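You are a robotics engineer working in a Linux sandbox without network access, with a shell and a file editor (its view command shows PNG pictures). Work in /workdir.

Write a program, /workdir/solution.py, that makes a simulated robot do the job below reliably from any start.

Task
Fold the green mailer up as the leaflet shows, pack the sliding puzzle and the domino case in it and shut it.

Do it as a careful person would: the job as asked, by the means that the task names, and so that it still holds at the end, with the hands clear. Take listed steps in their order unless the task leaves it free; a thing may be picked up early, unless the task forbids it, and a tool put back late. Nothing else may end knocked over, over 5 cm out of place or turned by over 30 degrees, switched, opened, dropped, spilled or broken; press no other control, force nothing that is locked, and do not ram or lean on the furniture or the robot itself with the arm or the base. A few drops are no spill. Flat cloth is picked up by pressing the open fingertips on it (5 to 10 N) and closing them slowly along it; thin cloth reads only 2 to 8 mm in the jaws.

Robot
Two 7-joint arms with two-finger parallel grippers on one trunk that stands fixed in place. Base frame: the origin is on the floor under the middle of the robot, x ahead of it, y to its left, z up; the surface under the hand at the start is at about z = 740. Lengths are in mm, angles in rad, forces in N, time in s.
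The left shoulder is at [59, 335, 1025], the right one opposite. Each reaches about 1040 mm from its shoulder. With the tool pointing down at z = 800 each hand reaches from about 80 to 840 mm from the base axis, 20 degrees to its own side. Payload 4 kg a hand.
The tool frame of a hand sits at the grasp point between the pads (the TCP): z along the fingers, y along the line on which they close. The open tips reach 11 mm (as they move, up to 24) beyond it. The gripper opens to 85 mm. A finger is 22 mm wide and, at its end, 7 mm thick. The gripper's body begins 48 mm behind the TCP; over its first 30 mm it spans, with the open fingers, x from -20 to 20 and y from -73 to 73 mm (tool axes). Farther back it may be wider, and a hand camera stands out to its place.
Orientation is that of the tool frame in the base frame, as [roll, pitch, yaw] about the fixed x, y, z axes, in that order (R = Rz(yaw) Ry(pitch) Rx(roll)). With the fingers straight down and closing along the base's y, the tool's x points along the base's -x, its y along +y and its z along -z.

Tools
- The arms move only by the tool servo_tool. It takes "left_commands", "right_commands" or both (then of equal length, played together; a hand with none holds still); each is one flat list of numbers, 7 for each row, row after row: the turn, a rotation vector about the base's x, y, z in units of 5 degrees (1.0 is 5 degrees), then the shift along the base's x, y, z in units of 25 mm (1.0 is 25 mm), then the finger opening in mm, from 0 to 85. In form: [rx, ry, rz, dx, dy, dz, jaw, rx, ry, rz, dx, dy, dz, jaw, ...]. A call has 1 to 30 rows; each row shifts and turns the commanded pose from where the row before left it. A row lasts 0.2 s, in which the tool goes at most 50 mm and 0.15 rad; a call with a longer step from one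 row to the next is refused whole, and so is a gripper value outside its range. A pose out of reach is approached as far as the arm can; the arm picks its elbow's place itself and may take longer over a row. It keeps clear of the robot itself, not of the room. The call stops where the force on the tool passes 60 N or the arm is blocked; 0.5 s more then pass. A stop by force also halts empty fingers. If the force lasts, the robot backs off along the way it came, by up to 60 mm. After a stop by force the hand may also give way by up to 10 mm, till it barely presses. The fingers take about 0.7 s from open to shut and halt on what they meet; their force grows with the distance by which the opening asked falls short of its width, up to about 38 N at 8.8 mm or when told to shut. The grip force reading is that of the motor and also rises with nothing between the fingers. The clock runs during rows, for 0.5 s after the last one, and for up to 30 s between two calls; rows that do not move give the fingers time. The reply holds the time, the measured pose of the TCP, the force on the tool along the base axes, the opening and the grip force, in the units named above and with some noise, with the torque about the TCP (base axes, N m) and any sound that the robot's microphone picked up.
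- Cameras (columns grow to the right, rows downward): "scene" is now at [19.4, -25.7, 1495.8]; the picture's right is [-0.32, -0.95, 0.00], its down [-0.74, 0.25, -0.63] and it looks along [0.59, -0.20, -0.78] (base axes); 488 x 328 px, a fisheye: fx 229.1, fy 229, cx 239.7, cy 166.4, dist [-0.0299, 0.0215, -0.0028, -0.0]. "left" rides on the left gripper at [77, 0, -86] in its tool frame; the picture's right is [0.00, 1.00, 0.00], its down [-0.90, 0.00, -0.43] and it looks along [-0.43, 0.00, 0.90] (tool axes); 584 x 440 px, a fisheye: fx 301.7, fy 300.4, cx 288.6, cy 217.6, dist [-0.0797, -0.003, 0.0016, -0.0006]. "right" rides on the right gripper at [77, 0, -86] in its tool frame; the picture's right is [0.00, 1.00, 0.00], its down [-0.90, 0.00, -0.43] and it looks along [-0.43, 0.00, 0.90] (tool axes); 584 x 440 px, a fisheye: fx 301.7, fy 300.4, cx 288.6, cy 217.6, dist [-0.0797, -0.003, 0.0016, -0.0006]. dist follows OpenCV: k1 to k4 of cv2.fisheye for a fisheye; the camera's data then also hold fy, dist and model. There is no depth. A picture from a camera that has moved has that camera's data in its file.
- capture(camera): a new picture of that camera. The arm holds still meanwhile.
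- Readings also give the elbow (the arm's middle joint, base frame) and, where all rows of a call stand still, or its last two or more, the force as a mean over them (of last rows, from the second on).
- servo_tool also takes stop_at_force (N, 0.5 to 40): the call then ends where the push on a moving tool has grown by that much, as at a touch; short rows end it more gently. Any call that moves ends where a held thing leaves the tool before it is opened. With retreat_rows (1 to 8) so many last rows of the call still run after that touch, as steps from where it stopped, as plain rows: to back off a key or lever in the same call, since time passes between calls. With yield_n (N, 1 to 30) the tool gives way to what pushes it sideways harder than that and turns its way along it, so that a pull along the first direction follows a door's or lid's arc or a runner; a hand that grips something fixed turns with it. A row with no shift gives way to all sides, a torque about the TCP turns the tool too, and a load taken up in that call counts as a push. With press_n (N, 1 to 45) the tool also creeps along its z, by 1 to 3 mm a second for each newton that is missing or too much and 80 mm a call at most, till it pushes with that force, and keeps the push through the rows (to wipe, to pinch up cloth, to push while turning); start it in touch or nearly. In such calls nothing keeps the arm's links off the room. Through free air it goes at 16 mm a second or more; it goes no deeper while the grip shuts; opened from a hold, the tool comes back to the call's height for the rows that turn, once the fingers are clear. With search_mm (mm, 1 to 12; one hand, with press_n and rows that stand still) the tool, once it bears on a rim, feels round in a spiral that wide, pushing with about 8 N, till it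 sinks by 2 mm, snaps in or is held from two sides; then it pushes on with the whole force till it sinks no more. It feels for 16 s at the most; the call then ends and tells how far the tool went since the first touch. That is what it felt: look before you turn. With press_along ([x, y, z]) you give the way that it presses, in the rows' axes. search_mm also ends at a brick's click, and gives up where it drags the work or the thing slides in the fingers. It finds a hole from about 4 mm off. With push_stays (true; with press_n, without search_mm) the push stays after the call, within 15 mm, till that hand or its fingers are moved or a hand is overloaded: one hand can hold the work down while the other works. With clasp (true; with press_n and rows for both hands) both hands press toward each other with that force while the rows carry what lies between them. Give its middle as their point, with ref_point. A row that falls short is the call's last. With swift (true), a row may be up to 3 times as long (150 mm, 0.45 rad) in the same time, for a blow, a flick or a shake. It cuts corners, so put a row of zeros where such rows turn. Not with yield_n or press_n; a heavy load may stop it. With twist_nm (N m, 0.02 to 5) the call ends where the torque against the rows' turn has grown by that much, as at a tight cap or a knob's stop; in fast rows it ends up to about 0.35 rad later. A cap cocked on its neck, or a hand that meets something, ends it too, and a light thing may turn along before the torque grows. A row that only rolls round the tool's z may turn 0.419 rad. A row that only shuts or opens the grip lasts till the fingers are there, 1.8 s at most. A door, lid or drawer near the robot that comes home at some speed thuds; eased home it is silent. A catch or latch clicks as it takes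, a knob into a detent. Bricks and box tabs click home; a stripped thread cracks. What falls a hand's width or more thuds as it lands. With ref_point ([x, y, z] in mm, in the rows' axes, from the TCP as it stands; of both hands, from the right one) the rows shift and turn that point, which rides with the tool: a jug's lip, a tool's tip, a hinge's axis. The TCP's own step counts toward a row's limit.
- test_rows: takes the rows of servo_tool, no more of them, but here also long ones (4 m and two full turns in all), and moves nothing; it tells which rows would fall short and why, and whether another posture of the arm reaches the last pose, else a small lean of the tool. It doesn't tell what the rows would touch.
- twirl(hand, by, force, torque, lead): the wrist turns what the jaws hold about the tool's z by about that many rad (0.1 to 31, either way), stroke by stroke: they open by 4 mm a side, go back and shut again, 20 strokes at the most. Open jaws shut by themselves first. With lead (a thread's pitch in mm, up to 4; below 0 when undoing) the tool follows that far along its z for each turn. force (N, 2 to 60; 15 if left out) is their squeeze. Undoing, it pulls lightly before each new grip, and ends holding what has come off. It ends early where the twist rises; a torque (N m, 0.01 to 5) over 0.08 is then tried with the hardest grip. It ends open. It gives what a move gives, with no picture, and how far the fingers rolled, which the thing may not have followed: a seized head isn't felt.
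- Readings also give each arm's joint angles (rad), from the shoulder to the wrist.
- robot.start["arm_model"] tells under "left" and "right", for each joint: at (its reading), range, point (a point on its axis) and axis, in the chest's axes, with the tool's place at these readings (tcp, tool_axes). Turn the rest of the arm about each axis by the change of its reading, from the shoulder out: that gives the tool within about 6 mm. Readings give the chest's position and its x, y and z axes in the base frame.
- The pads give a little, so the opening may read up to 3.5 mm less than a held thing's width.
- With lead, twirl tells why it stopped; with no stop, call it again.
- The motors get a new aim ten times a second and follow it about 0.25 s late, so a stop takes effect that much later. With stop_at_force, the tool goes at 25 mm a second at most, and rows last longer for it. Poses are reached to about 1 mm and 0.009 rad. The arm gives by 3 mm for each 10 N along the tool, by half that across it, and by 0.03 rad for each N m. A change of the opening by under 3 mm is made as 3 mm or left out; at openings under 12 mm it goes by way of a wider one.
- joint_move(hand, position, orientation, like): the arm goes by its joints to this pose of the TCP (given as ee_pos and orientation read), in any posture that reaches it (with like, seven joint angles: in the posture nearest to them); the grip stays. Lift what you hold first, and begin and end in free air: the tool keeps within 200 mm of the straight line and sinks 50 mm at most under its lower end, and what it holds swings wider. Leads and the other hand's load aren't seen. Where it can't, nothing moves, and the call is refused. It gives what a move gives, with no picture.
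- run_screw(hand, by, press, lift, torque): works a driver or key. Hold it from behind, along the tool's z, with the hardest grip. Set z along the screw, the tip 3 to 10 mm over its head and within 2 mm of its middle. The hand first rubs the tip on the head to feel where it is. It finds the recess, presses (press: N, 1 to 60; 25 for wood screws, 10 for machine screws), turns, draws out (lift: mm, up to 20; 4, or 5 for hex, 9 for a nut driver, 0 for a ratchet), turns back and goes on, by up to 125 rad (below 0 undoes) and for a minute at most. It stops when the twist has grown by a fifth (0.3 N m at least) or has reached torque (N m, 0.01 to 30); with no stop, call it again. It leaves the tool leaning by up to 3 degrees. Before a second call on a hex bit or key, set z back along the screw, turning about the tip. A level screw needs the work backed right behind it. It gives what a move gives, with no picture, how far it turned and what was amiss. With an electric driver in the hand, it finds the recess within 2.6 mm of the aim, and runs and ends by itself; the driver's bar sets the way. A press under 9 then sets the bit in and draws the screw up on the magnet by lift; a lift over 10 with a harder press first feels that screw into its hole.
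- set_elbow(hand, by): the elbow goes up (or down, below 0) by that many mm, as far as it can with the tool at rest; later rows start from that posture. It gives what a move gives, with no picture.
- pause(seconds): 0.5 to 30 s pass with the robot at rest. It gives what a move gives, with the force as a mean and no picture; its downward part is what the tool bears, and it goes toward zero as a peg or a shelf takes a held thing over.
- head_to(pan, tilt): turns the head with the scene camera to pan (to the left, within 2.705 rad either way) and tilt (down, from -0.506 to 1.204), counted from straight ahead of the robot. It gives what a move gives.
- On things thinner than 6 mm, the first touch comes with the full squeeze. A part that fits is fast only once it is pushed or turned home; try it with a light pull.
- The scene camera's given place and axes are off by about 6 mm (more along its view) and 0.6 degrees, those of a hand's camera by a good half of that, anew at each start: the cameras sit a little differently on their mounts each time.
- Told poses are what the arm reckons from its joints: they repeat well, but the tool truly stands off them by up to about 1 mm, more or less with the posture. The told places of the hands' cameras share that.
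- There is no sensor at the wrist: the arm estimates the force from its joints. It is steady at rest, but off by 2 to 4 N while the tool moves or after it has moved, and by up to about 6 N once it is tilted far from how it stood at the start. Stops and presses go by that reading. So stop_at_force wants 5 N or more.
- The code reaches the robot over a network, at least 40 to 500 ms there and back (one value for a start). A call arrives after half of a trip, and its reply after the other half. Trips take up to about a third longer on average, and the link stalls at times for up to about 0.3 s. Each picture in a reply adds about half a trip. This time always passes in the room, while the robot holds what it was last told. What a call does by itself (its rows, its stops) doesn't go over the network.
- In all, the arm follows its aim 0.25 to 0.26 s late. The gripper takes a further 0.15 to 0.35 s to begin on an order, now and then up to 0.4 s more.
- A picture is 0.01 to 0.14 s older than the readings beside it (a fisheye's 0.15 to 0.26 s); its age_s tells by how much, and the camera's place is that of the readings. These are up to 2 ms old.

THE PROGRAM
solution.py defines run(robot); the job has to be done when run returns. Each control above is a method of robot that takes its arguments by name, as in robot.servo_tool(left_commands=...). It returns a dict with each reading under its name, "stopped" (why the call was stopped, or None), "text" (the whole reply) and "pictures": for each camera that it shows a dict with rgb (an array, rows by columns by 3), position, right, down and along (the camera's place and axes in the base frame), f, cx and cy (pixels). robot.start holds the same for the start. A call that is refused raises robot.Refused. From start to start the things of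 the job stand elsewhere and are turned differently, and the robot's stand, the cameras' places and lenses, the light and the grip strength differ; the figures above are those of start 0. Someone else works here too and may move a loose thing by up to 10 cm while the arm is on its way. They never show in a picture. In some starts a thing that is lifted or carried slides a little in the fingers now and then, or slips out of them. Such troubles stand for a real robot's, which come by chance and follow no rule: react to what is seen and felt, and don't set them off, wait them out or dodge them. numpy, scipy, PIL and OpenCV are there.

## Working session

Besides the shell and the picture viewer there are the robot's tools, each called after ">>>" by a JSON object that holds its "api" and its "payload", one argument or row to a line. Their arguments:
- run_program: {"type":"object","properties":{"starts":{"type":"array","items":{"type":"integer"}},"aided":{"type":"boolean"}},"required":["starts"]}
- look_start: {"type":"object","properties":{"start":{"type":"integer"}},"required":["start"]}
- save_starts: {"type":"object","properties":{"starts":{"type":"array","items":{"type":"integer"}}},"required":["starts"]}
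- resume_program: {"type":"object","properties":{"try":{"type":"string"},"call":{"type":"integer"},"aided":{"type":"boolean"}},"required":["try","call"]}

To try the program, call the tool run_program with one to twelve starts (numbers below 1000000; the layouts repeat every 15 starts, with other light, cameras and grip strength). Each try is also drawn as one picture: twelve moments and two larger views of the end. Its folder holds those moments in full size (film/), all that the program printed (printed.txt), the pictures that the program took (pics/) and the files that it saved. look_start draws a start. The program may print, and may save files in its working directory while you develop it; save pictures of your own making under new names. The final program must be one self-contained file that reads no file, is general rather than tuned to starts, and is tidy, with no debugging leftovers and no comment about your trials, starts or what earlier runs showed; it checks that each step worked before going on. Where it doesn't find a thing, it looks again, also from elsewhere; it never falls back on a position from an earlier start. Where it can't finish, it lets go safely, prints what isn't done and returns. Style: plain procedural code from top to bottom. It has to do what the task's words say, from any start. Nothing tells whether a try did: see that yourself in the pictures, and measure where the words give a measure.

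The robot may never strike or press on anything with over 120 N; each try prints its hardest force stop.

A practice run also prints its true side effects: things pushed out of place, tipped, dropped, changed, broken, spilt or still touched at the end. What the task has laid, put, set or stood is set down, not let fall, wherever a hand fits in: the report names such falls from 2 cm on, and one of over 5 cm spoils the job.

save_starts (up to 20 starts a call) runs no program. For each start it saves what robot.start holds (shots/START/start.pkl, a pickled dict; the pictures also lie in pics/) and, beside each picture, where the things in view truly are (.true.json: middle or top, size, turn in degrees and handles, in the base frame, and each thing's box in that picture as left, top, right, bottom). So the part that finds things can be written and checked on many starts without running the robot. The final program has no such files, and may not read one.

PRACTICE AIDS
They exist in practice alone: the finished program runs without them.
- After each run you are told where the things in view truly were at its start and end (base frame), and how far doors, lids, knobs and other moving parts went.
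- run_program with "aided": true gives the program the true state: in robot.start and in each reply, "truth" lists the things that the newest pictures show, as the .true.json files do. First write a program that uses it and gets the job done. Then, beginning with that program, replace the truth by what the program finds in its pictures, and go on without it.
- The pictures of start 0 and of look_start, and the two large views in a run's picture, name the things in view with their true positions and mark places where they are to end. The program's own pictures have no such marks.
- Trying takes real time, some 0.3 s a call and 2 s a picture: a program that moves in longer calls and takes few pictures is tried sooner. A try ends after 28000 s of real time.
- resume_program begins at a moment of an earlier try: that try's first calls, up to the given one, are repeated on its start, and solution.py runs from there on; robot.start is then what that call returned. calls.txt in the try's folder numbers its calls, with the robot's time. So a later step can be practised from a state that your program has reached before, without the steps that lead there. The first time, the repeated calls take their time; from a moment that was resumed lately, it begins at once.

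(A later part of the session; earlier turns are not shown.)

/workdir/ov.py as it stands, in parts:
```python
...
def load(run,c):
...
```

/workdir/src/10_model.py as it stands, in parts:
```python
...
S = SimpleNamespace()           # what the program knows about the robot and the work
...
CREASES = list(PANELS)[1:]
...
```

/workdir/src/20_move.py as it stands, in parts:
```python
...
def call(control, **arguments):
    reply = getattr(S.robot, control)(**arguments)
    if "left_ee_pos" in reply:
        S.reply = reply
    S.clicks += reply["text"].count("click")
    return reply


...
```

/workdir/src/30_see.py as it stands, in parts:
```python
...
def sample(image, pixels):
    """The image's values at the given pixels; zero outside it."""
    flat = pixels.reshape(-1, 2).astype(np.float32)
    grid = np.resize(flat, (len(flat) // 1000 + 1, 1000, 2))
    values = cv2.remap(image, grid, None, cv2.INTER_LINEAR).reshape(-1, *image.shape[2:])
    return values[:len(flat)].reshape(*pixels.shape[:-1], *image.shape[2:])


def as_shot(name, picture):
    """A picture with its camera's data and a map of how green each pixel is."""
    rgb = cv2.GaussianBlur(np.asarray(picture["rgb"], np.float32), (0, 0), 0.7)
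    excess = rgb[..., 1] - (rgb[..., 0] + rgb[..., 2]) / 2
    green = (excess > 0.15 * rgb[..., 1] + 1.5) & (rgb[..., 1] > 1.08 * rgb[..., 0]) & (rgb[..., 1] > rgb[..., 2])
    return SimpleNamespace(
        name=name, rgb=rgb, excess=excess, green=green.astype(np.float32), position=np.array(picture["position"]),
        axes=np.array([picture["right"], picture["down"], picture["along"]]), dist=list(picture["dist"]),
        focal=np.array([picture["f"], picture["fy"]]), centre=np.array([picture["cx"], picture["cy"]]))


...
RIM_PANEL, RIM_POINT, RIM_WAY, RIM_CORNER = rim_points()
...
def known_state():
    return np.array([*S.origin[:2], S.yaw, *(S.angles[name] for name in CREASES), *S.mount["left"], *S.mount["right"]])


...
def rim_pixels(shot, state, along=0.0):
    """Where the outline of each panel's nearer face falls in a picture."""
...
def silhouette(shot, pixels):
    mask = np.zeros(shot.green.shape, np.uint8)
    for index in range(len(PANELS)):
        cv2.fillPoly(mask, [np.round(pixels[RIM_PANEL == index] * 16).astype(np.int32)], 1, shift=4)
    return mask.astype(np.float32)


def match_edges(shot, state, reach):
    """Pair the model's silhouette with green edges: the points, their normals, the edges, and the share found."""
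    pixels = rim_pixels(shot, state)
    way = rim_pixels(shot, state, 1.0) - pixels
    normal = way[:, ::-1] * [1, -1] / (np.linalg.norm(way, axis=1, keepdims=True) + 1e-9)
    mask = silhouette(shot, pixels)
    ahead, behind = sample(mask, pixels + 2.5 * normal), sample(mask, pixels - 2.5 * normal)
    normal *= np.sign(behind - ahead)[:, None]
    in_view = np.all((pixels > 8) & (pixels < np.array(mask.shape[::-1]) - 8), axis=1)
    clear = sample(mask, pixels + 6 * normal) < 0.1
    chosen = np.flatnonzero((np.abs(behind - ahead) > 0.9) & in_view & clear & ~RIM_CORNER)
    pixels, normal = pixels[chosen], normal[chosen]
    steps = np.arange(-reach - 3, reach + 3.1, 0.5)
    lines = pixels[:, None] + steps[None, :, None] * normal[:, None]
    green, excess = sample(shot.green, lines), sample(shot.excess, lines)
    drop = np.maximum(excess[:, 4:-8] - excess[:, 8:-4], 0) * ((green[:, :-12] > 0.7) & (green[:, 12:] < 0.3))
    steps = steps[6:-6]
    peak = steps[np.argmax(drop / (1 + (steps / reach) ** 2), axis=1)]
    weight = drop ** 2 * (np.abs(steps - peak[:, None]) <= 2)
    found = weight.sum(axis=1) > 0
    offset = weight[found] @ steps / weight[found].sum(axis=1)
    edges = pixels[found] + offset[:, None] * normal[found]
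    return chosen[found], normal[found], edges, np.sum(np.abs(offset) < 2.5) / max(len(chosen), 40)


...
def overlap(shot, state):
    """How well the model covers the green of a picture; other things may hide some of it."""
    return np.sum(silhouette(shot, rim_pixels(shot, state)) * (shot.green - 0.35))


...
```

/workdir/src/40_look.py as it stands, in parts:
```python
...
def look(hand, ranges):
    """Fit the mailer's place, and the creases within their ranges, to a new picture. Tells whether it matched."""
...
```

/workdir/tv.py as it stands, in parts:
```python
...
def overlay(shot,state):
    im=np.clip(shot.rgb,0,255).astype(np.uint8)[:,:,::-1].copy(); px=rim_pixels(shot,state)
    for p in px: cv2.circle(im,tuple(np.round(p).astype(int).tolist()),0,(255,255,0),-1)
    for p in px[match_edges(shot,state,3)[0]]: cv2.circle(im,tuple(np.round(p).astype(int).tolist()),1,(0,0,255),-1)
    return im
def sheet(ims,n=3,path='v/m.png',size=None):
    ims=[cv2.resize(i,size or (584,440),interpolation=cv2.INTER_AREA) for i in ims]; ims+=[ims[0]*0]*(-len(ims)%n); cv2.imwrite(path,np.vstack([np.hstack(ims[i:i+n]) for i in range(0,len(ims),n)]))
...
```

```bash
cd /workdir && cat ov.py lg.py; cat runs/045_start0/notes.txt | cut -c1-220; ls runs | tail -5; cat tp.py off.py | head -120
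```

```text
"""ov.py RUN call... : overlay of the truth model on the captures"""
from tv import *
def back(x):
    if isinstance(x,tuple) and len(x)==2 and x[0]=='A': return np.array(x[1])
    if isinstance(x,dict): return {k:back(v) for k,v in x.items()}
    return x
def load(run,c):
    n,p,T,seen,snap=pickle.load(open(glob.glob(f'runs/{run}/cap{int(c):03d}.pkl')[0],'rb'))
    for k,v in snap.items(): setattr(S,k,back(v))
    S.mount.setdefault('scene',np.zeros(6))
    est=known_state(); tr=est.copy(); m=T.get('green mailer')
    if m:
        tr[:3]=*m['centre'][:2],m['yaw']
        for i,nm in enumerate(CREASES):
            if nm in T: tr[3+i]=T[nm]['now']
    return as_shot(n,p),est,tr,T,seen
if __name__=='__main__':
    ims=[]
    for a in sys.argv[1:]:
        if 'start' in a: run=a; continue
        shot,est,tr,T,seen=load(run,a); im=overlay(shot,tr); sh=match_edges(shot,tr,4)[3]
        cv2.putText(im,f'{run[:3]}/{a} {sh:.2f}',(5,20),0,0.7,(0,255,255),2); ims.append(im)
    sheet(ims,min(3,len(ims)))
"""lg.py RUN from to [hand]: compact log"""
import sys,re,glob,pickle,numpy as np
exec(open('src/10_model.py').read()+open('src/20_move.py').read())
np.set_printoptions(precision=1,suppress=True,linewidth=200)
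run,a,b=sys.argv[1],int(sys.argv[2]),int(sys.argv[3]); hs=sys.argv[4:] or HANDS
saved=pickle.load(open(f'runs/{run}/saved.pkl','rb'))
for blk in open(f'runs/{run}/log.txt').read().split('== ')[1:]:
    w=blk.split()
    if not w[0].isdigit() or not a<=int(w[0])<=b: continue
    n=int(w[0]); o=f"{n} {w[1][:5]} {'>'.join(w[2].split('>')[-2:])}"
    if 'left_ee_pos' in blk:
        R={k:eval(v) for k,v in re.findall(r'^(\w[\w ]*): ([-\[\d].*[\]\d])$',blk,re.M) if k.split('_')[0] in('t','left','right') and 'allow' not in k}
        S.reply=R; sv=saved[n]; S.origin=np.array(sv['origin'][1]); S.yaw=sv['yaw']; S.aim={h:np.array(q[1]) for h,q in sv['aim'].items()}
        o+=f" t={R['t']}"
        for h in hs:
            m=measured(h); o+=f" | {h[0]} {to_box(m[:3])} aim {to_box(S.aim[h][:3])} F {force(h)@about_z(S.yaw)} op {opening(h)}/{S.aim[h][6]:.0f}"
            if len(hs)==1: o+=f" j {np.round(R[h+'_joint angles'],1).tolist()} el {np.round(R[h+'_elbow']).tolist()}"
    print(o,*[l[:90] for l in blk.split('\n') if l.startswith('!!')])
[0] ===== find the mailer and the items t 0.0
[19] item sliding puzzle 0.91 [ 554.4 -200.1   80.5] err [ 0.4 -0.1  0.5] z 754.0 tilt 0
[21] item domino case 0.98 [ 529.1 -301.8  164. ] err [1.1 0.2 1. ] z 754.0 tilt 0
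[22] ===== start the back crease t 38.0
[24] view_from_above>inspect l True 0.81 [531.7  83.9] -122.7 err [ 0.8 -1.1] 0.3
[35] view_from_above>inspect l True 0.83 [533.3 242.5] -125.4 err [ 0.6 -1.7] 0.6
[42] view_from_above>inspect l True 0.92 [454.4 210.3] -86.3 err [0.7 0.3] 0.7
[48] view_from_above>inspect l True 0.86 [429.3 182.8] -67.4 err [-0.1 -0.7] 0.6
[58] view_from_above>inspect l True 0.71 [482.7 199.3] -67.1 err [-0.8 -1.1] -0.1
[74] start_back_crease>inspect l True 1.00 [481.7 198.7] -67.0 err [-1.2 -0.9] -0.0 bw=36/36
[74] ===== fold the back wall t 146.4
[93] view_from_above>inspect l True 0.90 [482.5 198.9] -66.9 err [-0.1 -0.5] 0.1 bw=86/86 lbe=-13/-13 rbe=-12/-13
[93] ===== fold the front wall t 200.2
[112] view_from_above>inspect l True 0.91 [487.5 201.4] -65.4 err [-0.5 -0.3] 0.6 fw=87/89 bw=84/84 lfe=-16/-19 lbe=-13/-13 rfe=-16/-19 rbe=-13/-13
[112] ===== fold the ears in t 255.3
[117] grab>inspect r True 0.80 [488.4 203.2] -65.4 err [-1.8  1.2] 0.6 fw=90/89 bw=85/84 lfe=-20/-19 lbe=-12/-13 rfe=-19/-19 rbe=-12/-13
[123] carry>inspect l True 0.35 [436.8 199. ] -89.2 err [0.  1.8] 0.8 fw=91/90 bw=82/82 lfe=-20/-19 lbe=-13 rfe=-20/-19 rbe=-12/-13
[137] fold_ears>inspect l True 0.28 [436.7 198.6] -89.5 err [0.4 1.7] 0.5 fw=91/90 bw=74/73 lfe=92/92 lbe=93/92 rfe=-19/-19 rbe=-13/-13
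[149] grab>inspect l True 0.82 [434.4 199.4] -89.5 err [-0.4 -0.6] 0.5 fw=91/89 bw=74/74 lfe=92/92 lbe=92/92 rfe=-20/-19 rbe=-13/-13
[166] fold_ears>inspect r True 0.60 [433.2 199.7] -88.8 err [-0.7 -2.8] 0.2 fw=90/90 bw=73/74 lfe=92/92 lbe=93/92 rfe=92/95 rbe=92/90
[171] ===== fold the side walls t 383.0
[182]   ! roll_wall stopped in row 9 (right hand): the held thing left the tool; the commanded pose is now the measured one
[193] fold_side_wall>inspect r False 0.38 [433.2 199.7] -88.8 err [-0.7 -2.8] 0.2 fw=90/90 bw=73/82 lfe=92/92 lbe=93/92 rfe=92/90 rbe=92/88 row=90 rwt=90/38 riw=90/66
[195] fold_side_wall>inspect r True 0.15 [434.4 200.1] -88.8 err [-1.1 -1.6] 0.2 fw=90/90 bw=81/82 lfe=92/92 lbe=93/92 rfe=92/90 rbe=92/88 row=52/51 rwt=90 riw=80/66
[210] fold_side_wall>inspect r False 0.40 [434.4 200.1] -88.8 err [-1.1 -1.6] 0.2 fw=90/90 bw=81/81 lfe=92/92 lbe=93/92 rfe=92/90 rbe=92/87 row=90 rwt=90/38 riw=90/70
[212] fold_side_wall>inspect r True 0.18 [434.4 201. ] -88.7 err [-2.  -1.6] 0.3 fw=90/90 bw=80/81 lfe=92/92 lbe=94/92 rfe=92/90 rbe=92/87 row=52/52 rwt=80 riw=84/70
[228] fold_side_wall>inspect r False 0.36 [434.4 201. ] -88.7 err [-2.  -1.6] 0.3 fw=90/90 bw=80/81 lfe=92/92 lbe=94/92 rfe=92/90 rbe=92/88 row=90 rwt=90/37 riw=90/71
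[230] fold_side_wall>inspect r True 0.16 [434.1 198.2] -88.9 err [ 0.8 -1.9] 0.1 fw=91/90 bw=81/81 lfe=92/92 lbe=94/92 rfe=92/90 rbe=92/88 row=54/52 rwt=76 riw=89/71
[230] TROUBLE the right side wall doesn't lock ['steps:1295', 'fold_side_walls:946', 'fold_side_wall:923']
[230] left [-0.396, 0.627, -0.559, 2.257, 0.007, 0.309, -1.656] [379.6 220.8 770.  450.5  -0.2  18.    0. ]
[230] right [1.089, 0.398, 0.609, 1.595, 2.642, -1.127, -0.311] [408.3  30.3 980.  181.3   0.3 -15.    0. ]
[231] end [434.1 198.2] -88.9 err [ 0.8 -1.9] 0.1 fw=91/90 bw=81/81 lfe=92/92 lbe=94/92 rfe=92/90 rbe=92/88 row=54/52 rwt=76 riw=89/71
044_start8
045_start0
045_start13
045_start4
046_start0
from off import *
A={'front wall':90,'back wall':82}
for s in ('left','right'):
    for n in ('front ear','back ear'): A[s+' '+n]=90
A.update({'right outer wall':90,'right wall top':67,'right inner wall':113})
L=at(-22,-54.6,30,540,180,18,2.7)
for v,z,f in ((-4,15,0),(12,23,20),(28,30,40),(28,26,40),(28,23,40)):
    chk((v,z,f),A,12,draw=((270,0),(0,0),(300,35)) if z==26 else False,right=at(85,v,z,270,270,f,10.3),left=L)
from kin import *
np.set_printoptions(precision=2)
print(AM['right']['range'])
S.O=np.array([526,201,740.]); S.yaw=-65
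for nm,q in (('hold',at(0,-40,12,270,270,54,85)),('under',at(-35,-110,-25,270,280,50)),('up',at(-35,-160,200,270,280,50))):
    print(nm,q)
    for j3 in (-2,-1.5,-1,-.5,0,.5):
        j,e,e2=ik('right',tcp(q),axes(q),[0.8+j3*0.6,0.9,j3,2,0.5,0.5,2]); print('  ',j,round(e,1),fk('right',j)[2][3].round())
"""offline clearance checks"""
from lib2 import *
import geo
S.O=np.zeros(3); S.yaw=0
_rows=[]
def chk(tag,ang,lim=8,draw=False,**hands):
    H={h:(tcp(q),axes(q),q[6]) for h,q in hands.items()}
    print(tag,geo.clearance(ang,H,lim))
    if draw:
        im=geo.render(ang,H,draw if draw is not True else ((270,0),(0,0),(300,35))); cv2.putText(im,str(tag),(5,15),0,0.5,(0,0,200)); _rows.append(im); cv2.imwrite('v/r.png',np.vstack(_rows))
```

```bash
cd /workdir && cat runs/045_start4/notes.txt | cut -c1-220; cat runs/045_start13/notes.txt | cut -c1-220; cat kin.py; cat geo.py
```

```text
[0] ===== find the mailer and the items t 0.0
[19] item sliding puzzle 0.86 [ 480.2 -185.    64.5] err [ 0.2  4.  -1.5] z 754.0 tilt 0
[21] item domino case 0.97 [ 571.5 -236.7  238. ] err [-1.5  2.3 -1. ] z 754.0 tilt 0
[22] ===== start the back crease t 40.1
[24] view_from_above>inspect l True 0.78 [556.6 120.6] -83.5 err [-0.5  0.7] -0.5
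[35] view_from_above>inspect l True 0.78 [523.1 217.9] -86.1 err [-0.8  1.2] -0.1
[41] view_from_above>inspect l True 0.85 [500.1 188.5] -68.1 err [-1.3  0.6] -0.1
[50] view_from_above>inspect l True 0.82 [483.5 199.9] -68.9 err [-0.7  0.8] -0.9
[66] start_back_crease>inspect l True 1.00 [481.9 198.9] -68.9 err [-0.9  0.2] -0.9 bw=37/37
[66] ===== fold the back wall t 129.0
[85] view_from_above>inspect l True 0.11 [481.4 198.4] -68.8 err [-0.2  0.6] -0.8 bw=99/86 lbe=-13/-12 rbe=-13/-13
[85] ===== fold the front wall t 189.9
[104] view_from_above>inspect l True 0.69 [487.6 201. ] -67.6 err [-0.7  0.9] -0.6 fw=87/88 bw=101/84 lfe=-14/-15 lbe=-16/-12 rfe=-14/-15 rbe=-16/-13
[104] ===== fold the ears in t 249.3
[109] grab>inspect r True 0.14 [487.4 201.1] -67.5 err [-0.8  0.8] -0.5 fw=87/88 bw=102/84 lfe=-15/-15 lbe=-16/-12 rfe=-16/-15 rbe=-14/-13
[115] carry>inspect l False 0.31 [436.5 200. ] -90.0 err [-2.  -0.5] 0.0 fw=90/90 bw=102/81 lfe=-15/-15 lbe=-16 rfe=-16/-15 rbe=-14/-13
[117] carry>inspect l False 0.15 [436.5 200. ] -90.0 err [-2.  -0.5] 0.0 fw=90/90 bw=102/80 lfe=-15/-15 lbe=-16/-12 rfe=-16/-15 rbe=-14/-13
[119] carry>inspect l False 0.36 [436.5 200. ] -90.0 err [-2.  -0.5] 0.0 fw=90/90 bw=102/80 lfe=-15/-15 lbe=-16/-12 rfe=-16/-15 rbe=-14/-13
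[119] TROUBLE the mailer can't be made out ['steps:1295', 'fold_all_ears:929', 'carry:801', 'inspect:555']
[119] left [-1.422, 0.695, -1.82, 1.866, 0.67, 1.492, 2.613] [ 356.5  430.  1000.   180.     0.     0.     0. ]
[119] right [1.011, 0.803, 0.187, 1.597, -0.618, 0.585, -1.976] [381.9 178.  770.  -90.    0.  -18.    0. ]
[120] end [436.5 200. ] -90.0 err [-2.  -0.5] 0.0 fw=90/90 bw=102/80 lfe=-15/-15 lbe=-16/-12 rfe=-16/-15 rbe=-14/-13
[0] ===== find the mailer and the items t 0.0
[19] item sliding puzzle 0.86 [734.7 -14.1  36.5] err [-0.3 -1.1  0.5] z 754.0 tilt 0
[21] item domino case 0.96 [ 791.4 -102.2  209. ] err [ 1.4 -0.2  0. ] z 754.0 tilt 0
[22] ===== start the back crease t 69.7
[24] view_from_above>inspect l True 0.81 [592.5 260.8] -104.7 err [-0.7 -0.7] 0.3
[31] view_from_above>inspect l True 0.89 [540.7 211.3] -69.5 err [-0.3 -0.2] 0.5
[37] view_from_above>inspect l True 0.80 [537.1 201.8] -65.3 err [ 2.  -0.8] -0.3
[47] view_from_above>inspect l True 0.80 [527.  201.6] -65.7 err [-0.6  0.2] 0.3
[63] start_back_crease>inspect l True 1.00 [525.6 200.9] -65.6 err [-0.1 -0.4] 0.4 bw=36/36
[63] ===== fold the back wall t 153.4
[78]   ! fold_back_wall right hand out of reach, approached as far as the arm can: row 4 (row 4: the arm would meet the robot's body; 
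[78] TROUBLE the right hand was stopped: out of reach ['steps:1295', 'fold_back_wall:721', 'move:238']
[78] left [-1.042, 1.894, -1.85, 1.021, 0.71, 1.621, 2.302] [576.4 390.6 825.2 228.1  -3.   73.4   0. ]
[78] right [1.634, 0.86, 0.611, 2.019, -0.766, -0.377, 3.023] [445.8 163.2 832.6 204.4 -49.1 -22.5   0. ]
[79] end [525.6 200.9] -65.6 err [-0.1 -0.4] -0.6 bw=36/86 lbe=0/-12
import numpy as np, pickle
from scipy.spatial.transform import Rotation as Rot
AM=pickle.load(open('/workdir/shots/0/start.pkl','rb'))['arm_model']
def rotv(a,t):
    K=np.array([[0,-a[2],a[1]],[a[2],0,-a[0]],[-a[1],a[0],0]]); return np.eye(3)+np.sin(t)*K+(1-np.cos(t))*K@K
def fk(h,q):
    m=AM[h]; R=np.eye(3); t=np.array([0,0,1025.]); P=[];A=[]
    for i in range(7):
        a=np.array(m['axis'][i]); a=a/np.linalg.norm(a); p=np.array(m['point'][i])
        P.append(R@p+t);A.append(R@a)
        Q=rotv(a,q[i]-m['at'][i]); t=t+R@(p-Q@p); R=R@Q
    return R@np.array(m['tcp'])+t, R@np.array(m['tool_axes']).T, np.array(P),np.array(A)
def ik(h,p,R,q0=None,it=60):
    q=np.array(AM[h]['at'] if q0 is None else q0,float); lo,hi=np.array(AM[h]['range']).T
    for _ in range(it):
        x,Q,P,A=fk(h,q)
        e=np.r_[(p-x)/300,Rot.from_matrix(R@Q.T).as_rotvec()]
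        if np.abs(e).max()<1e-4: break
        J=np.vstack([np.cross(A,x-P).T/300,A.T])
        dq=J.T@np.linalg.solve(J@J.T+1e-3*np.eye(6),e)
        q=np.clip(q+dq*min(1,0.3/np.abs(dq).max()),lo,hi)
    return q,np.linalg.norm(p-x),np.degrees(np.linalg.norm(e[3:]))
if __name__=='__main__':
    np.set_printoptions(precision=2,suppress=True)
    print(fk('left',[0.04, 0.639, -0.264, 1.693, 0.915, 0.346, 2.142])[:3])
import numpy as np
from scipy.spatial.transform import Rotation as Rot
def _mirror(poly): return [(-u,v) for u,v in poly][::-1]
def _sym(half): return half+_mirror(half)
PANELS={'base':(None,(0,0),(1,0),_sym([(88.2,-54.6),(88.2,54.6)])),
 'front wall':('base',(0,-54.6),(-1,0),_sym([(0,-106),(7,-109),(10,-116.5),(85,-116.5),(85,-54.6)])),
 'back wall':('base',(0,54.6),(1,0),_sym([(85,54.6),(85,118.3)])),
 'lid':('back wall',(0,118.3),(1,0),_sym([(77,118.3),(77,223)])),
 'tuck flap':('lid',(0,223),(1,0),_sym([(71.5,223),(71.5,261),(66,274),(53,280)]))}
for side,s in (('right',1),('left',-1)):
    m=(lambda p:p) if s>0 else _mirror
    for name,parent,u,poly in (
      ('front ear','front wall',85,[(85,-114.5),(112,-113),(135,-99),(135,-60),(132,-57),(85,-57)]),
      ('back ear','back wall',85,[(85,57),(132,57),(135,60),(135,99),(112,113),(85,115)]),
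      ('outer wall','base',88.2,[(88.2,-55.3),(151.4,-55.3),(151.4,55.3),(88.2,55.3)]),
      ('wall top',side+' outer wall',151.4,[(151.4,-52),(158,-52),(158,52),(151.4,52)]),
      ('inner wall',side+' wall top',158,[(158,-52),(220,-48),(220,48),(158,52)]),
      ('lid wing','lid',77,[(77,120),(92,123),(107,133),(120,148),(131,165),(131,198),(77,216)])):
        PANELS[side+' '+name]=(parent,(s*u,0),(0,-s),m(poly))
def placed(name,ang):
    """(R,t): flat coords (u,v,0) -> box frame"""
    parent,o,ax,_=PANELS[name]
    if parent is None: return np.eye(3),np.array([0,0,1.3])
    R,t=placed(parent,ang); o=np.array([*o,0.]); Q=Rot.from_rotvec(np.radians(ang.get(name,0))*np.array([*ax,0.])).as_matrix()
    return R@Q, t+R@(o-Q@o)
def ext(w): return np.sqrt(57.5**2-(37-(85.4-w)/2)**2)-33.2
def _prism(poly,x0,x1,d):
    import cv2
    poly=np.array(poly,float); pts=[]
    for a,b in zip(poly,np.roll(poly,-1,0)):
        n=int(np.linalg.norm(b-a)/d)+1; pts+=list(a+(b-a)*np.arange(n)[:,None]/n)
    pts=np.array(pts); xs=np.linspace(x0,x1,int((x1-x0)/d)+2)
    out=[np.c_[np.full(len(pts),x),pts] for x in xs]
    lo,hi=poly.min(0),poly.max(0); g=np.array([(y,h) for y in np.arange(lo[0],hi[0],d) for h in np.arange(lo[1],hi[1],d) if cv2.pointPolygonTest(poly.astype(np.float32),(float(y),float(h)),False)>0]).reshape(-1,2)
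    out+=[np.c_[np.full(len(g),x),g] for x in (x0,x1)]
    return np.vstack(out)
_C={}
def gripper(w,d=2.0):
    key=(round(w),d)
    if key in _C: return _C[key]
    y,h=round(w)/2,-ext(round(w)); k=w/85
    def bar(a,b,t):
        a,b=np.array(a),np.array(b); n=(b-a)[::-1]*[1,-1]; n=n/np.linalg.norm(n)*t/2; return [a+n,b+n,b-n,a-n]
    e=(56+6*k,66+24*k)
    parts=[('pad',[(y,h),(y+4.5,h),(y+6.5,h+2),(y+6.5,h+38),(y,h+38)],-11,11),
           ('fol',[(y+6.5,h+7),(y+12,h+7),(y+14,h+41),(y+6.5,h+41)],-9,9),
           ('knu',[(y+1,h+40),(y+14,h+41),(y+28,h+46),(y+31,h+55),(y+2,h+58)],-13.5,13.5),
           ('lnk',bar((y+7.5,h+49),(13,77),12),-17.5,17.5),('cpl',bar((y+25,h+51),e,14),-13,13),('drv',bar((31,83),e,14),-10,10)]
    G={n:_prism(p,a,b,d) for n,p,a,b in parts}; G={n:np.vstack([P,P*[1,-1,1]]) for n,P in G.items()}
    G['palm']=_prism([(-22,48),(22,48),(40,75),(38,100),(-38,100),(-40,75)],-20,20,d)
    t,z=np.meshgrid(np.linspace(0,6.28,int(230/d)),np.arange(92,330,d)); G['body']=np.c_[37*np.cos(t).ravel(),37*np.sin(t).ravel(),z.ravel()]
    G['box']=_prism([(-18,77),(18,77),(18,126),(-18,126)],-56,-32,d)
    G['cam']=_prism([(-20,80),(20,80),(20,118),(-20,118)],60,97,d)
    G['mod']=_prism([(-45,125),(45,125),(45,192),(-45,192)],37,80,d)
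    _C[key]={n:P*[1,1,-1] for n,P in G.items()}; return _C[key]
def inside(poly,q):
    poly=np.array(poly,float); a=poly[None]; b=np.roll(poly,-1,0)[None]; x,y=q[:,:1],q[:,1:2]
    with np.errstate(all='ignore'):
        return (((a[...,1]>y)!=(b[...,1]>y))&(x<a[...,0]+(y-a[...,1])*(b[...,0]-a[...,0])/(b[...,1]-a[...,1]))).sum(1)%2==1
def panel_pts(name,d):
    if (name,d) not in _C:
        poly=np.array(PANELS[name][3]); lo,hi=poly.min(0),poly.max(0)
        g=np.stack(np.meshgrid(np.arange(lo[0]+.01,hi[0],d),np.arange(lo[1]+.01,hi[1],d)),-1).reshape(-1,2); g=g[inside(poly,g)]
        _C[name,d]=np.c_[g,np.zeros(len(g))]
    return _C[name,d]
def box_pts(ang,d=2.0):
    out={}
    for n in PANELS:
        R,t=placed(n,ang); out[n]=panel_pts(n,d)@R.T+t
    return out
def clearance(ang,hands,lim=6):
    """hands: {name:(tcp,R,w)} in box frame; lists near pairs"""
    from scipy.spatial import cKDTree
    B=box_pts(ang); names=list(B); lab=np.concatenate([[i]*len(B[n]) for i,n in enumerate(names)]); T=cKDTree(np.vstack(list(B.values()))); out=[]; HP={}
    for h,(p,R,w) in hands.items():
        G={n:P@R.T+p for n,P in gripper(w).items()}; HP[h]=np.vstack(list(G.values()))
        for n,P in G.items():
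            d,i=T.query(P,distance_upper_bound=lim+1.3); ok=np.isfinite(d)
            for l in set(lab[i[ok]]): out.append(f"{h[0]}.{n}-{''.join(x[0] for x in names[l].split())}:{d[ok][lab[i[ok]]==l].min()-1.3:.0f}")
            if P[:,2].min()<lim and n!='pad': out.append(f'{h[0]}.{n}-table:{P[:,2].min():.0f}')
    if len(HP)==2:
        a,b=HP.values(); d=cKDTree(a).query(b[::3],distance_upper_bound=25)[0].min()
        if d<25: out.append(f'hands:{d:.0f}')
    return ' '.join(out)
def render(ang,hands,views=((270,0),(0,0),(300,35)),k=1.3,size=(480,330),centre=(0,20,90),box=None):
    import cv2
    P=[];C=[]
    for i,(n,X) in enumerate(box_pts(ang,0.7).items()):
        if box is not None: X=X@box[0].T+box[1]
        P.append(X); C.append(np.tile(cv2.cvtColor(np.uint8([[[(i*37)%180,150,220]]]),cv2.COLOR_HSV2BGR)[0,0],(len(X),1)))
    for h,(p,R,w) in hands.items():
        for j,(n,X) in enumerate(gripper(w,1.0).items()):
            P.append(X@R.T+p); g=40+(j*37)%110; C.append(np.tile([g+(40 if h=='left' else 0),g,g+(40 if h=='right' else 0)],(len(X),1)))
    P=np.vstack(P)-centre; C=np.vstack(C).astype(np.uint8); out=[]
    for az,el in views:
        a,e=np.radians([az,el]); n=np.array([np.cos(a)*np.cos(e),np.sin(a)*np.cos(e),np.sin(e)]); r=np.array([-np.sin(a),np.cos(a),0]); u=np.cross(n,r)
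        o=np.argsort(P@n); x=(P@r*k+size[0]/2).astype(int)[o]; y=(size[1]/2-P@u*k).astype(int)[o]; ok=(x>=0)&(x<size[0]-1)&(y>=0)&(y<size[1]-1)
        im=np.full((size[1],size[0],3),255,np.uint8); x,y,c=x[ok],y[ok],C[o][ok]
        xx=np.stack([x,x+1,x,x+1],1).ravel(); yy=np.stack([y,y,y+1,y+1],1).ravel(); im[yy,xx]=np.repeat(c,4,0); im[:,-1]=0; im[-1]=0; out.append(im)
    return np.hstack(out)
```

```bash
cd /workdir && cat tv.py; python3 ov.py 045_start4 85 115 119 045_start0 123 137 195
```

```text
import pickle,glob,time,sys
exec(open('src/10_model.py').read()+open('src/30_see.py').read())
np.set_printoptions(precision=1,suppress=True,linewidth=200)
S.mount={k:np.zeros(6) for k in ('left','right','scene')}
def tname(n): return n.replace('lid wing','wing').replace('tuck flap','tuck')
def overlay(shot,state):
    im=np.clip(shot.rgb,0,255).astype(np.uint8)[:,:,::-1].copy(); px=rim_pixels(shot,state)
    for p in px: cv2.circle(im,tuple(np.round(p).astype(int).tolist()),0,(255,255,0),-1)
    for p in px[match_edges(shot,state,3)[0]]: cv2.circle(im,tuple(np.round(p).astype(int).tolist()),1,(0,0,255),-1)
    return im
def sheet(ims,n=3,path='v/m.png',size=None):
    ims=[cv2.resize(i,size or (584,440),interpolation=cv2.INTER_AREA) for i in ims]; ims+=[ims[0]*0]*(-len(ims)%n); cv2.imwrite(path,np.vstack([np.hstack(ims[i:i+n]) for i in range(0,len(ims),n)]))
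if __name__=='__main__':
    from tr import truth
    ims=[]
    for s in range(15):
        m=truth(s)['green mailer']; d=pickle.load(open(f'shots/{s}/start.pkl','rb')); shot=as_shot('left',d['pictures']['left'])
        S.origin=np.array([570,150,740.]); S.yaw=-90; S.angles=dict.fromkeys(CREASES,0.)
        t=time.time(); st=search_place(shot,known_state(),240,180); t1=time.time()-t
        sp={'x':20,'y':20,'yaw':10}; a,sh=fit([shot],st,sp); sp.update({('left',k):3.5 if k<3 else 0.35 for k in range(6)}); b,sh2=fit([shot],a,sp)
        tr=np.r_[m['centre'][:2],m['yaw']]; print(s,st[:3]-tr,a[:3]-tr,round(sh,2),b[:3]-tr,round(sh2,2),b[-12:-9],np.round(b[-9:-6],2).tolist(),round(t1,1),round(time.time()-t-t1,1)); ims.append(overlay(shot,b))
    sheet([ims[k] for k in (0,9)],2,size=(876,660))
```

View /workdir/v/m.png

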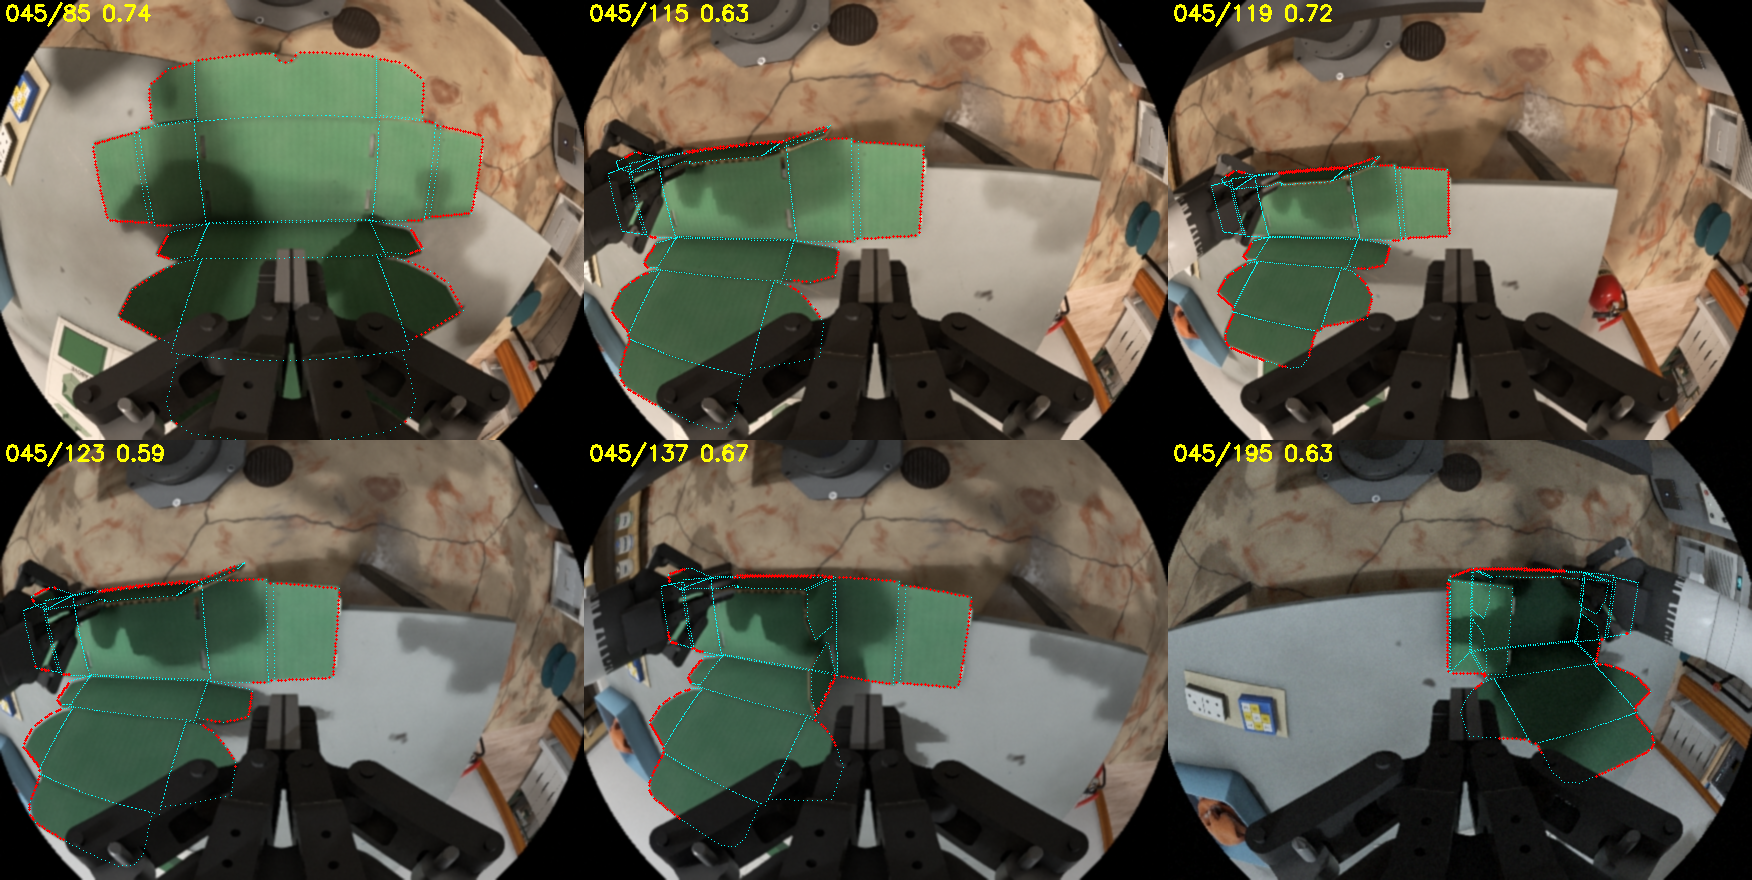

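```bash
cd /workdir && python3 - <<'E'
import re
p='src/30_see.py'; s=open(p).read()
s=s.replace('''    """A picture with its camera's data and a map of how green each pixel is."""''','''    """A picture with its camera's data, and maps of the green and of the black hands, which may hide some of it."""''')
s=s.replace('''    return SimpleNamespace(
        name=name, rgb=rgb, excess=excess, green=green.astype(np.float32), position=np.array(picture["position"]),
        axes=np.array([picture["right"], picture["down"], picture["along"]]), dist=list(picture["dist"]),
        focal=np.array([picture["f"], picture["fy"]]), centre=np.array([picture["cx"], picture["cy"]]))''',
'''    hidden = ~green & (rgb.mean(axis=-1) < 0.28 * np.percentile(rgb.mean(axis=-1), 90))
    return SimpleNamespace(
        name=name, rgb=rgb, excess=excess, green=green.astype(np.float32), hidden=hidden.astype(np.float32),
        position=np.array(picture["position"]), axes=np.array([picture["right"], picture["down"], picture["along"]]),
        focal=np.array([picture["f"], picture["fy"]]), centre=np.array([picture["cx"], picture["cy"]]),
        dist=list(picture["dist"]))''')
s=s.replace('''    chosen = np.flatnonzero((np.abs(behind - ahead) > 0.9) & in_view & clear & ~RIM_CORNER)
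''','''    covered = (sample(shot.hidden, pixels - 4 * normal) > 0.5) & (sample(shot.hidden, pixels + 4 * normal) > 0.5)
    chosen = np.flatnonzero((np.abs(behind - ahead) > 0.9) & in_view & clear & ~covered & ~RIM_CORNER)
''')
s=s.replace('''    """How well the model covers the green of a picture; other things may hide some of it."""
    return np.sum(silhouette(shot, rim_pixels(shot, state)) * (shot.green - 0.35))''','''    """How well the model covers the green of a picture and nothing else."""
    return np.sum(silhouette(shot, rim_pixels(shot, state)) * (shot.green + shot.hidden / 2 - 0.5))''')
open(p,'w').write(s)
E
cat > tl.py <<'E'
"""tl.py RUN [call...]: replay look() on the captures of a run"""
from ov import *
exec(open('src/40_look.py').read())
def short(n): return ''.join(w[0] for w in n.split()) if ' ' in n else n
OLD={'fold_back':{'back wall':(35,100)}}
def replay(run,c,ranges,truthprior=False):
    global take
    shot,est,tr,T,seen=load(run,c); take=lambda h:shot
    if truthprior:
        for n in CREASES:
            if n not in ranges and n in T: S.angles[n]=T[n]['now']+3*(abs(T[n]['now'])>3)
    t=time.time(); r=look(shot.name,ranges); st=known_state()
    print(run,c,r,f'{match_edges(shot,st,4)[3]:.2f}/{match_edges(shot,tr,4)[3]:.2f} {time.time()-t:.1f}s',st[:3]-tr[:3],' '.join(f'{short(n)}={S.angles[n]:.0f}/{tr[3+i]:.0f}' for i,n in enumerate(CREASES) if abs(S.angles[n])>2 or abs(tr[3+i])>2))
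if __name__=='__main__':
    bw={'back wall':(35,100)}; fw={'front wall':(0,100)}; E=lambda h:dict.fromkeys((h+' front ear',h+' back ear'),(-15,95)); W={'right '+k:(0,90) for k in('outer wall','wall top','inner wall')}
    for c,r in ((24,{}),(50,{}),(66,{'back wall':(0,60)}),(85,bw),(104,fw),(109,{}),(115,{}),(117,{}),(119,{})): replay('045_start4',c,r,True)
    for c,r in ((24,{}),(58,{}),(93,bw),(112,fw),(117,{}),(123,{}),(137,E('left')),(149,{}),(166,E('right')),(193,W),(195,W),(210,W)): replay('045_start0',c,r)
E
python3 tl.py
```

```text
045_start4 24 True 0.99/0.98 0.0s [ 0.6  0.6 -0.5] 
045_start4 50 True 0.98/0.84 0.0s [ 0.5  0.9 -0.9] 
045_start4 66 True 0.99/0.87 0.1s [-0.   1.1 -0.8] bw=37/37
045_start4 85 True 1.00/0.83 0.1s [ 0.5  0.4 -0.8] bw=85/86 lbe=-12/-12 rbe=-12/-13
045_start4 104 True 0.96/0.93 0.1s [ 0.7  0.4 -0.6] fw=105/88 bw=84/84 lfe=-15/-15 lbe=-11/-12 rfe=-14/-15 rbe=-12/-13
045_start4 109 True 0.78/0.77 0.1s [ 1.3  1.8 -1.2] fw=89/88 bw=86/84 lfe=-12/-15 lbe=-10/-12 rfe=-13/-15 rbe=-11/-13
045_start4 115 True 0.83/0.84 0.1s [-0.3  0.1 -0.4] fw=91/90 bw=80/81 lfe=-14/-15 lbe=-11/-12 rfe=-14/-15 rbe=-12/-13
045_start4 117 True 0.66/0.87 0.2s [13.  -1.1  1.6] fw=93/90 bw=88/80 lid=-4/-0 lfe=-13/-15 lbe=-5/-12 low=-5/0 rfe=-12/-15 rbe=-8/-13 rw=6/0
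045_start4 119 True 0.76/0.76 0.1s [-2.5  0.7 -0.5] fw=92/90 bw=80/80 lfe=-13/-15 lbe=-10/-12 lw=2/1 rfe=-13/-15 rbe=-12/-13
045_start0 24 True 0.97/0.97 0.0s [-1.3 -0.1  0.3] 
045_start0 58 True 0.94/0.95 0.1s [-1.3  0.3 -0.1] 
045_start0 93 True 1.00/1.00 0.1s [-0.5 -0.1  0.1] bw=86/86 lbe=-13/-13 rbe=-12/-13
045_start0 112 True 1.00/0.99 0.1s [-0.5  0.3  0.6] fw=87/89 bw=84/84 lfe=-16/-19 lbe=-13/-13 rfe=-16/-19 rbe=-13/-13
045_start0 117 True 0.87/0.72 0.1s [0.4 2.2 0.6] fw=90/89 bw=85/84 lfe=-20/-19 lbe=-12/-13 rfe=-19/-19 rbe=-12/-13
045_start0 123 True 0.90/0.80 0.1s [ 1.8 -0.   0.8] fw=91/90 bw=82/82 lfe=-20/-19 lbe=-13/-13 rfe=-20/-19 rbe=-12/-13
045_start0 137 True 0.90/0.92 0.1s [ 1.7 -0.4  0.5] fw=91/90 bw=74/73 lfe=92/92 lbe=93/92 rfe=-19/-19 rbe=-13/-13
045_start0 149 True 0.82/0.73 0.1s [-0.6  0.4  0.5] fw=91/89 bw=74/74 lfe=92/92 lbe=92/92 rfe=-20/-19 rbe=-13/-13
045_start0 166 True 0.74/0.62 0.1s [-2.8  0.7  0.2] fw=90/90 bw=73/74 lfe=92/92 lbe=93/92 rfe=92/95 rbe=92/90
045_start0 193 True 0.65/0.41 0.3s [-2.2  3.   0.1] fw=90/90 bw=81/82 lfe=92/92 lbe=94/92 rfe=92/90 rbe=92/88 row=51/0 rwt=59/38 riw=89/66
045_start0 195 True 0.71/0.79 0.1s [-1.6  1.1  0.2] fw=90/90 bw=81/82 lfe=92/92 lbe=93/92 rfe=92/90 rbe=92/88 row=51/51 rwt=97/38 riw=90/66
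045_start0 210 True 0.65/0.61 0.3s [-1.9  1.5  0.1] fw=90/90 bw=81/81 lfe=92/92 lbe=94/92 rfe=92/90 rbe=92/87 row=51/51 rwt=82/38 riw=72/70
```

```bash
cd /workdir && cat > t1.py <<'E'
from tl import *
import tl
ims=[]
for c,r in ((104,{'front wall':(0,100)}),(117,{})):
    replay('045_start4',c,r,True); st=known_state(); shot,est,tr,T,seen=load('045_start4',c)
    ims+=[overlay(shot,st),overlay(shot,tr),(np.dstack([shot.hidden*200,shot.green*200,0*shot.green])).astype(np.uint8)]
sheet(ims,3)
E
python3 t1.py
```

```text
045_start4 104 True 0.96/0.93 0.1s [ 0.7  0.4 -0.6] fw=105/88 bw=84/84 lfe=-15/-15 lbe=-11/-12 rfe=-14/-15 rbe=-12/-13
045_start4 117 True 0.66/0.87 0.2s [13.  -1.1  1.6] fw=93/90 bw=88/80 lid=-4/-0 lfe=-13/-15 lbe=-5/-12 low=-5/0 rfe=-12/-15 rbe=-8/-13 rw=6/0
```

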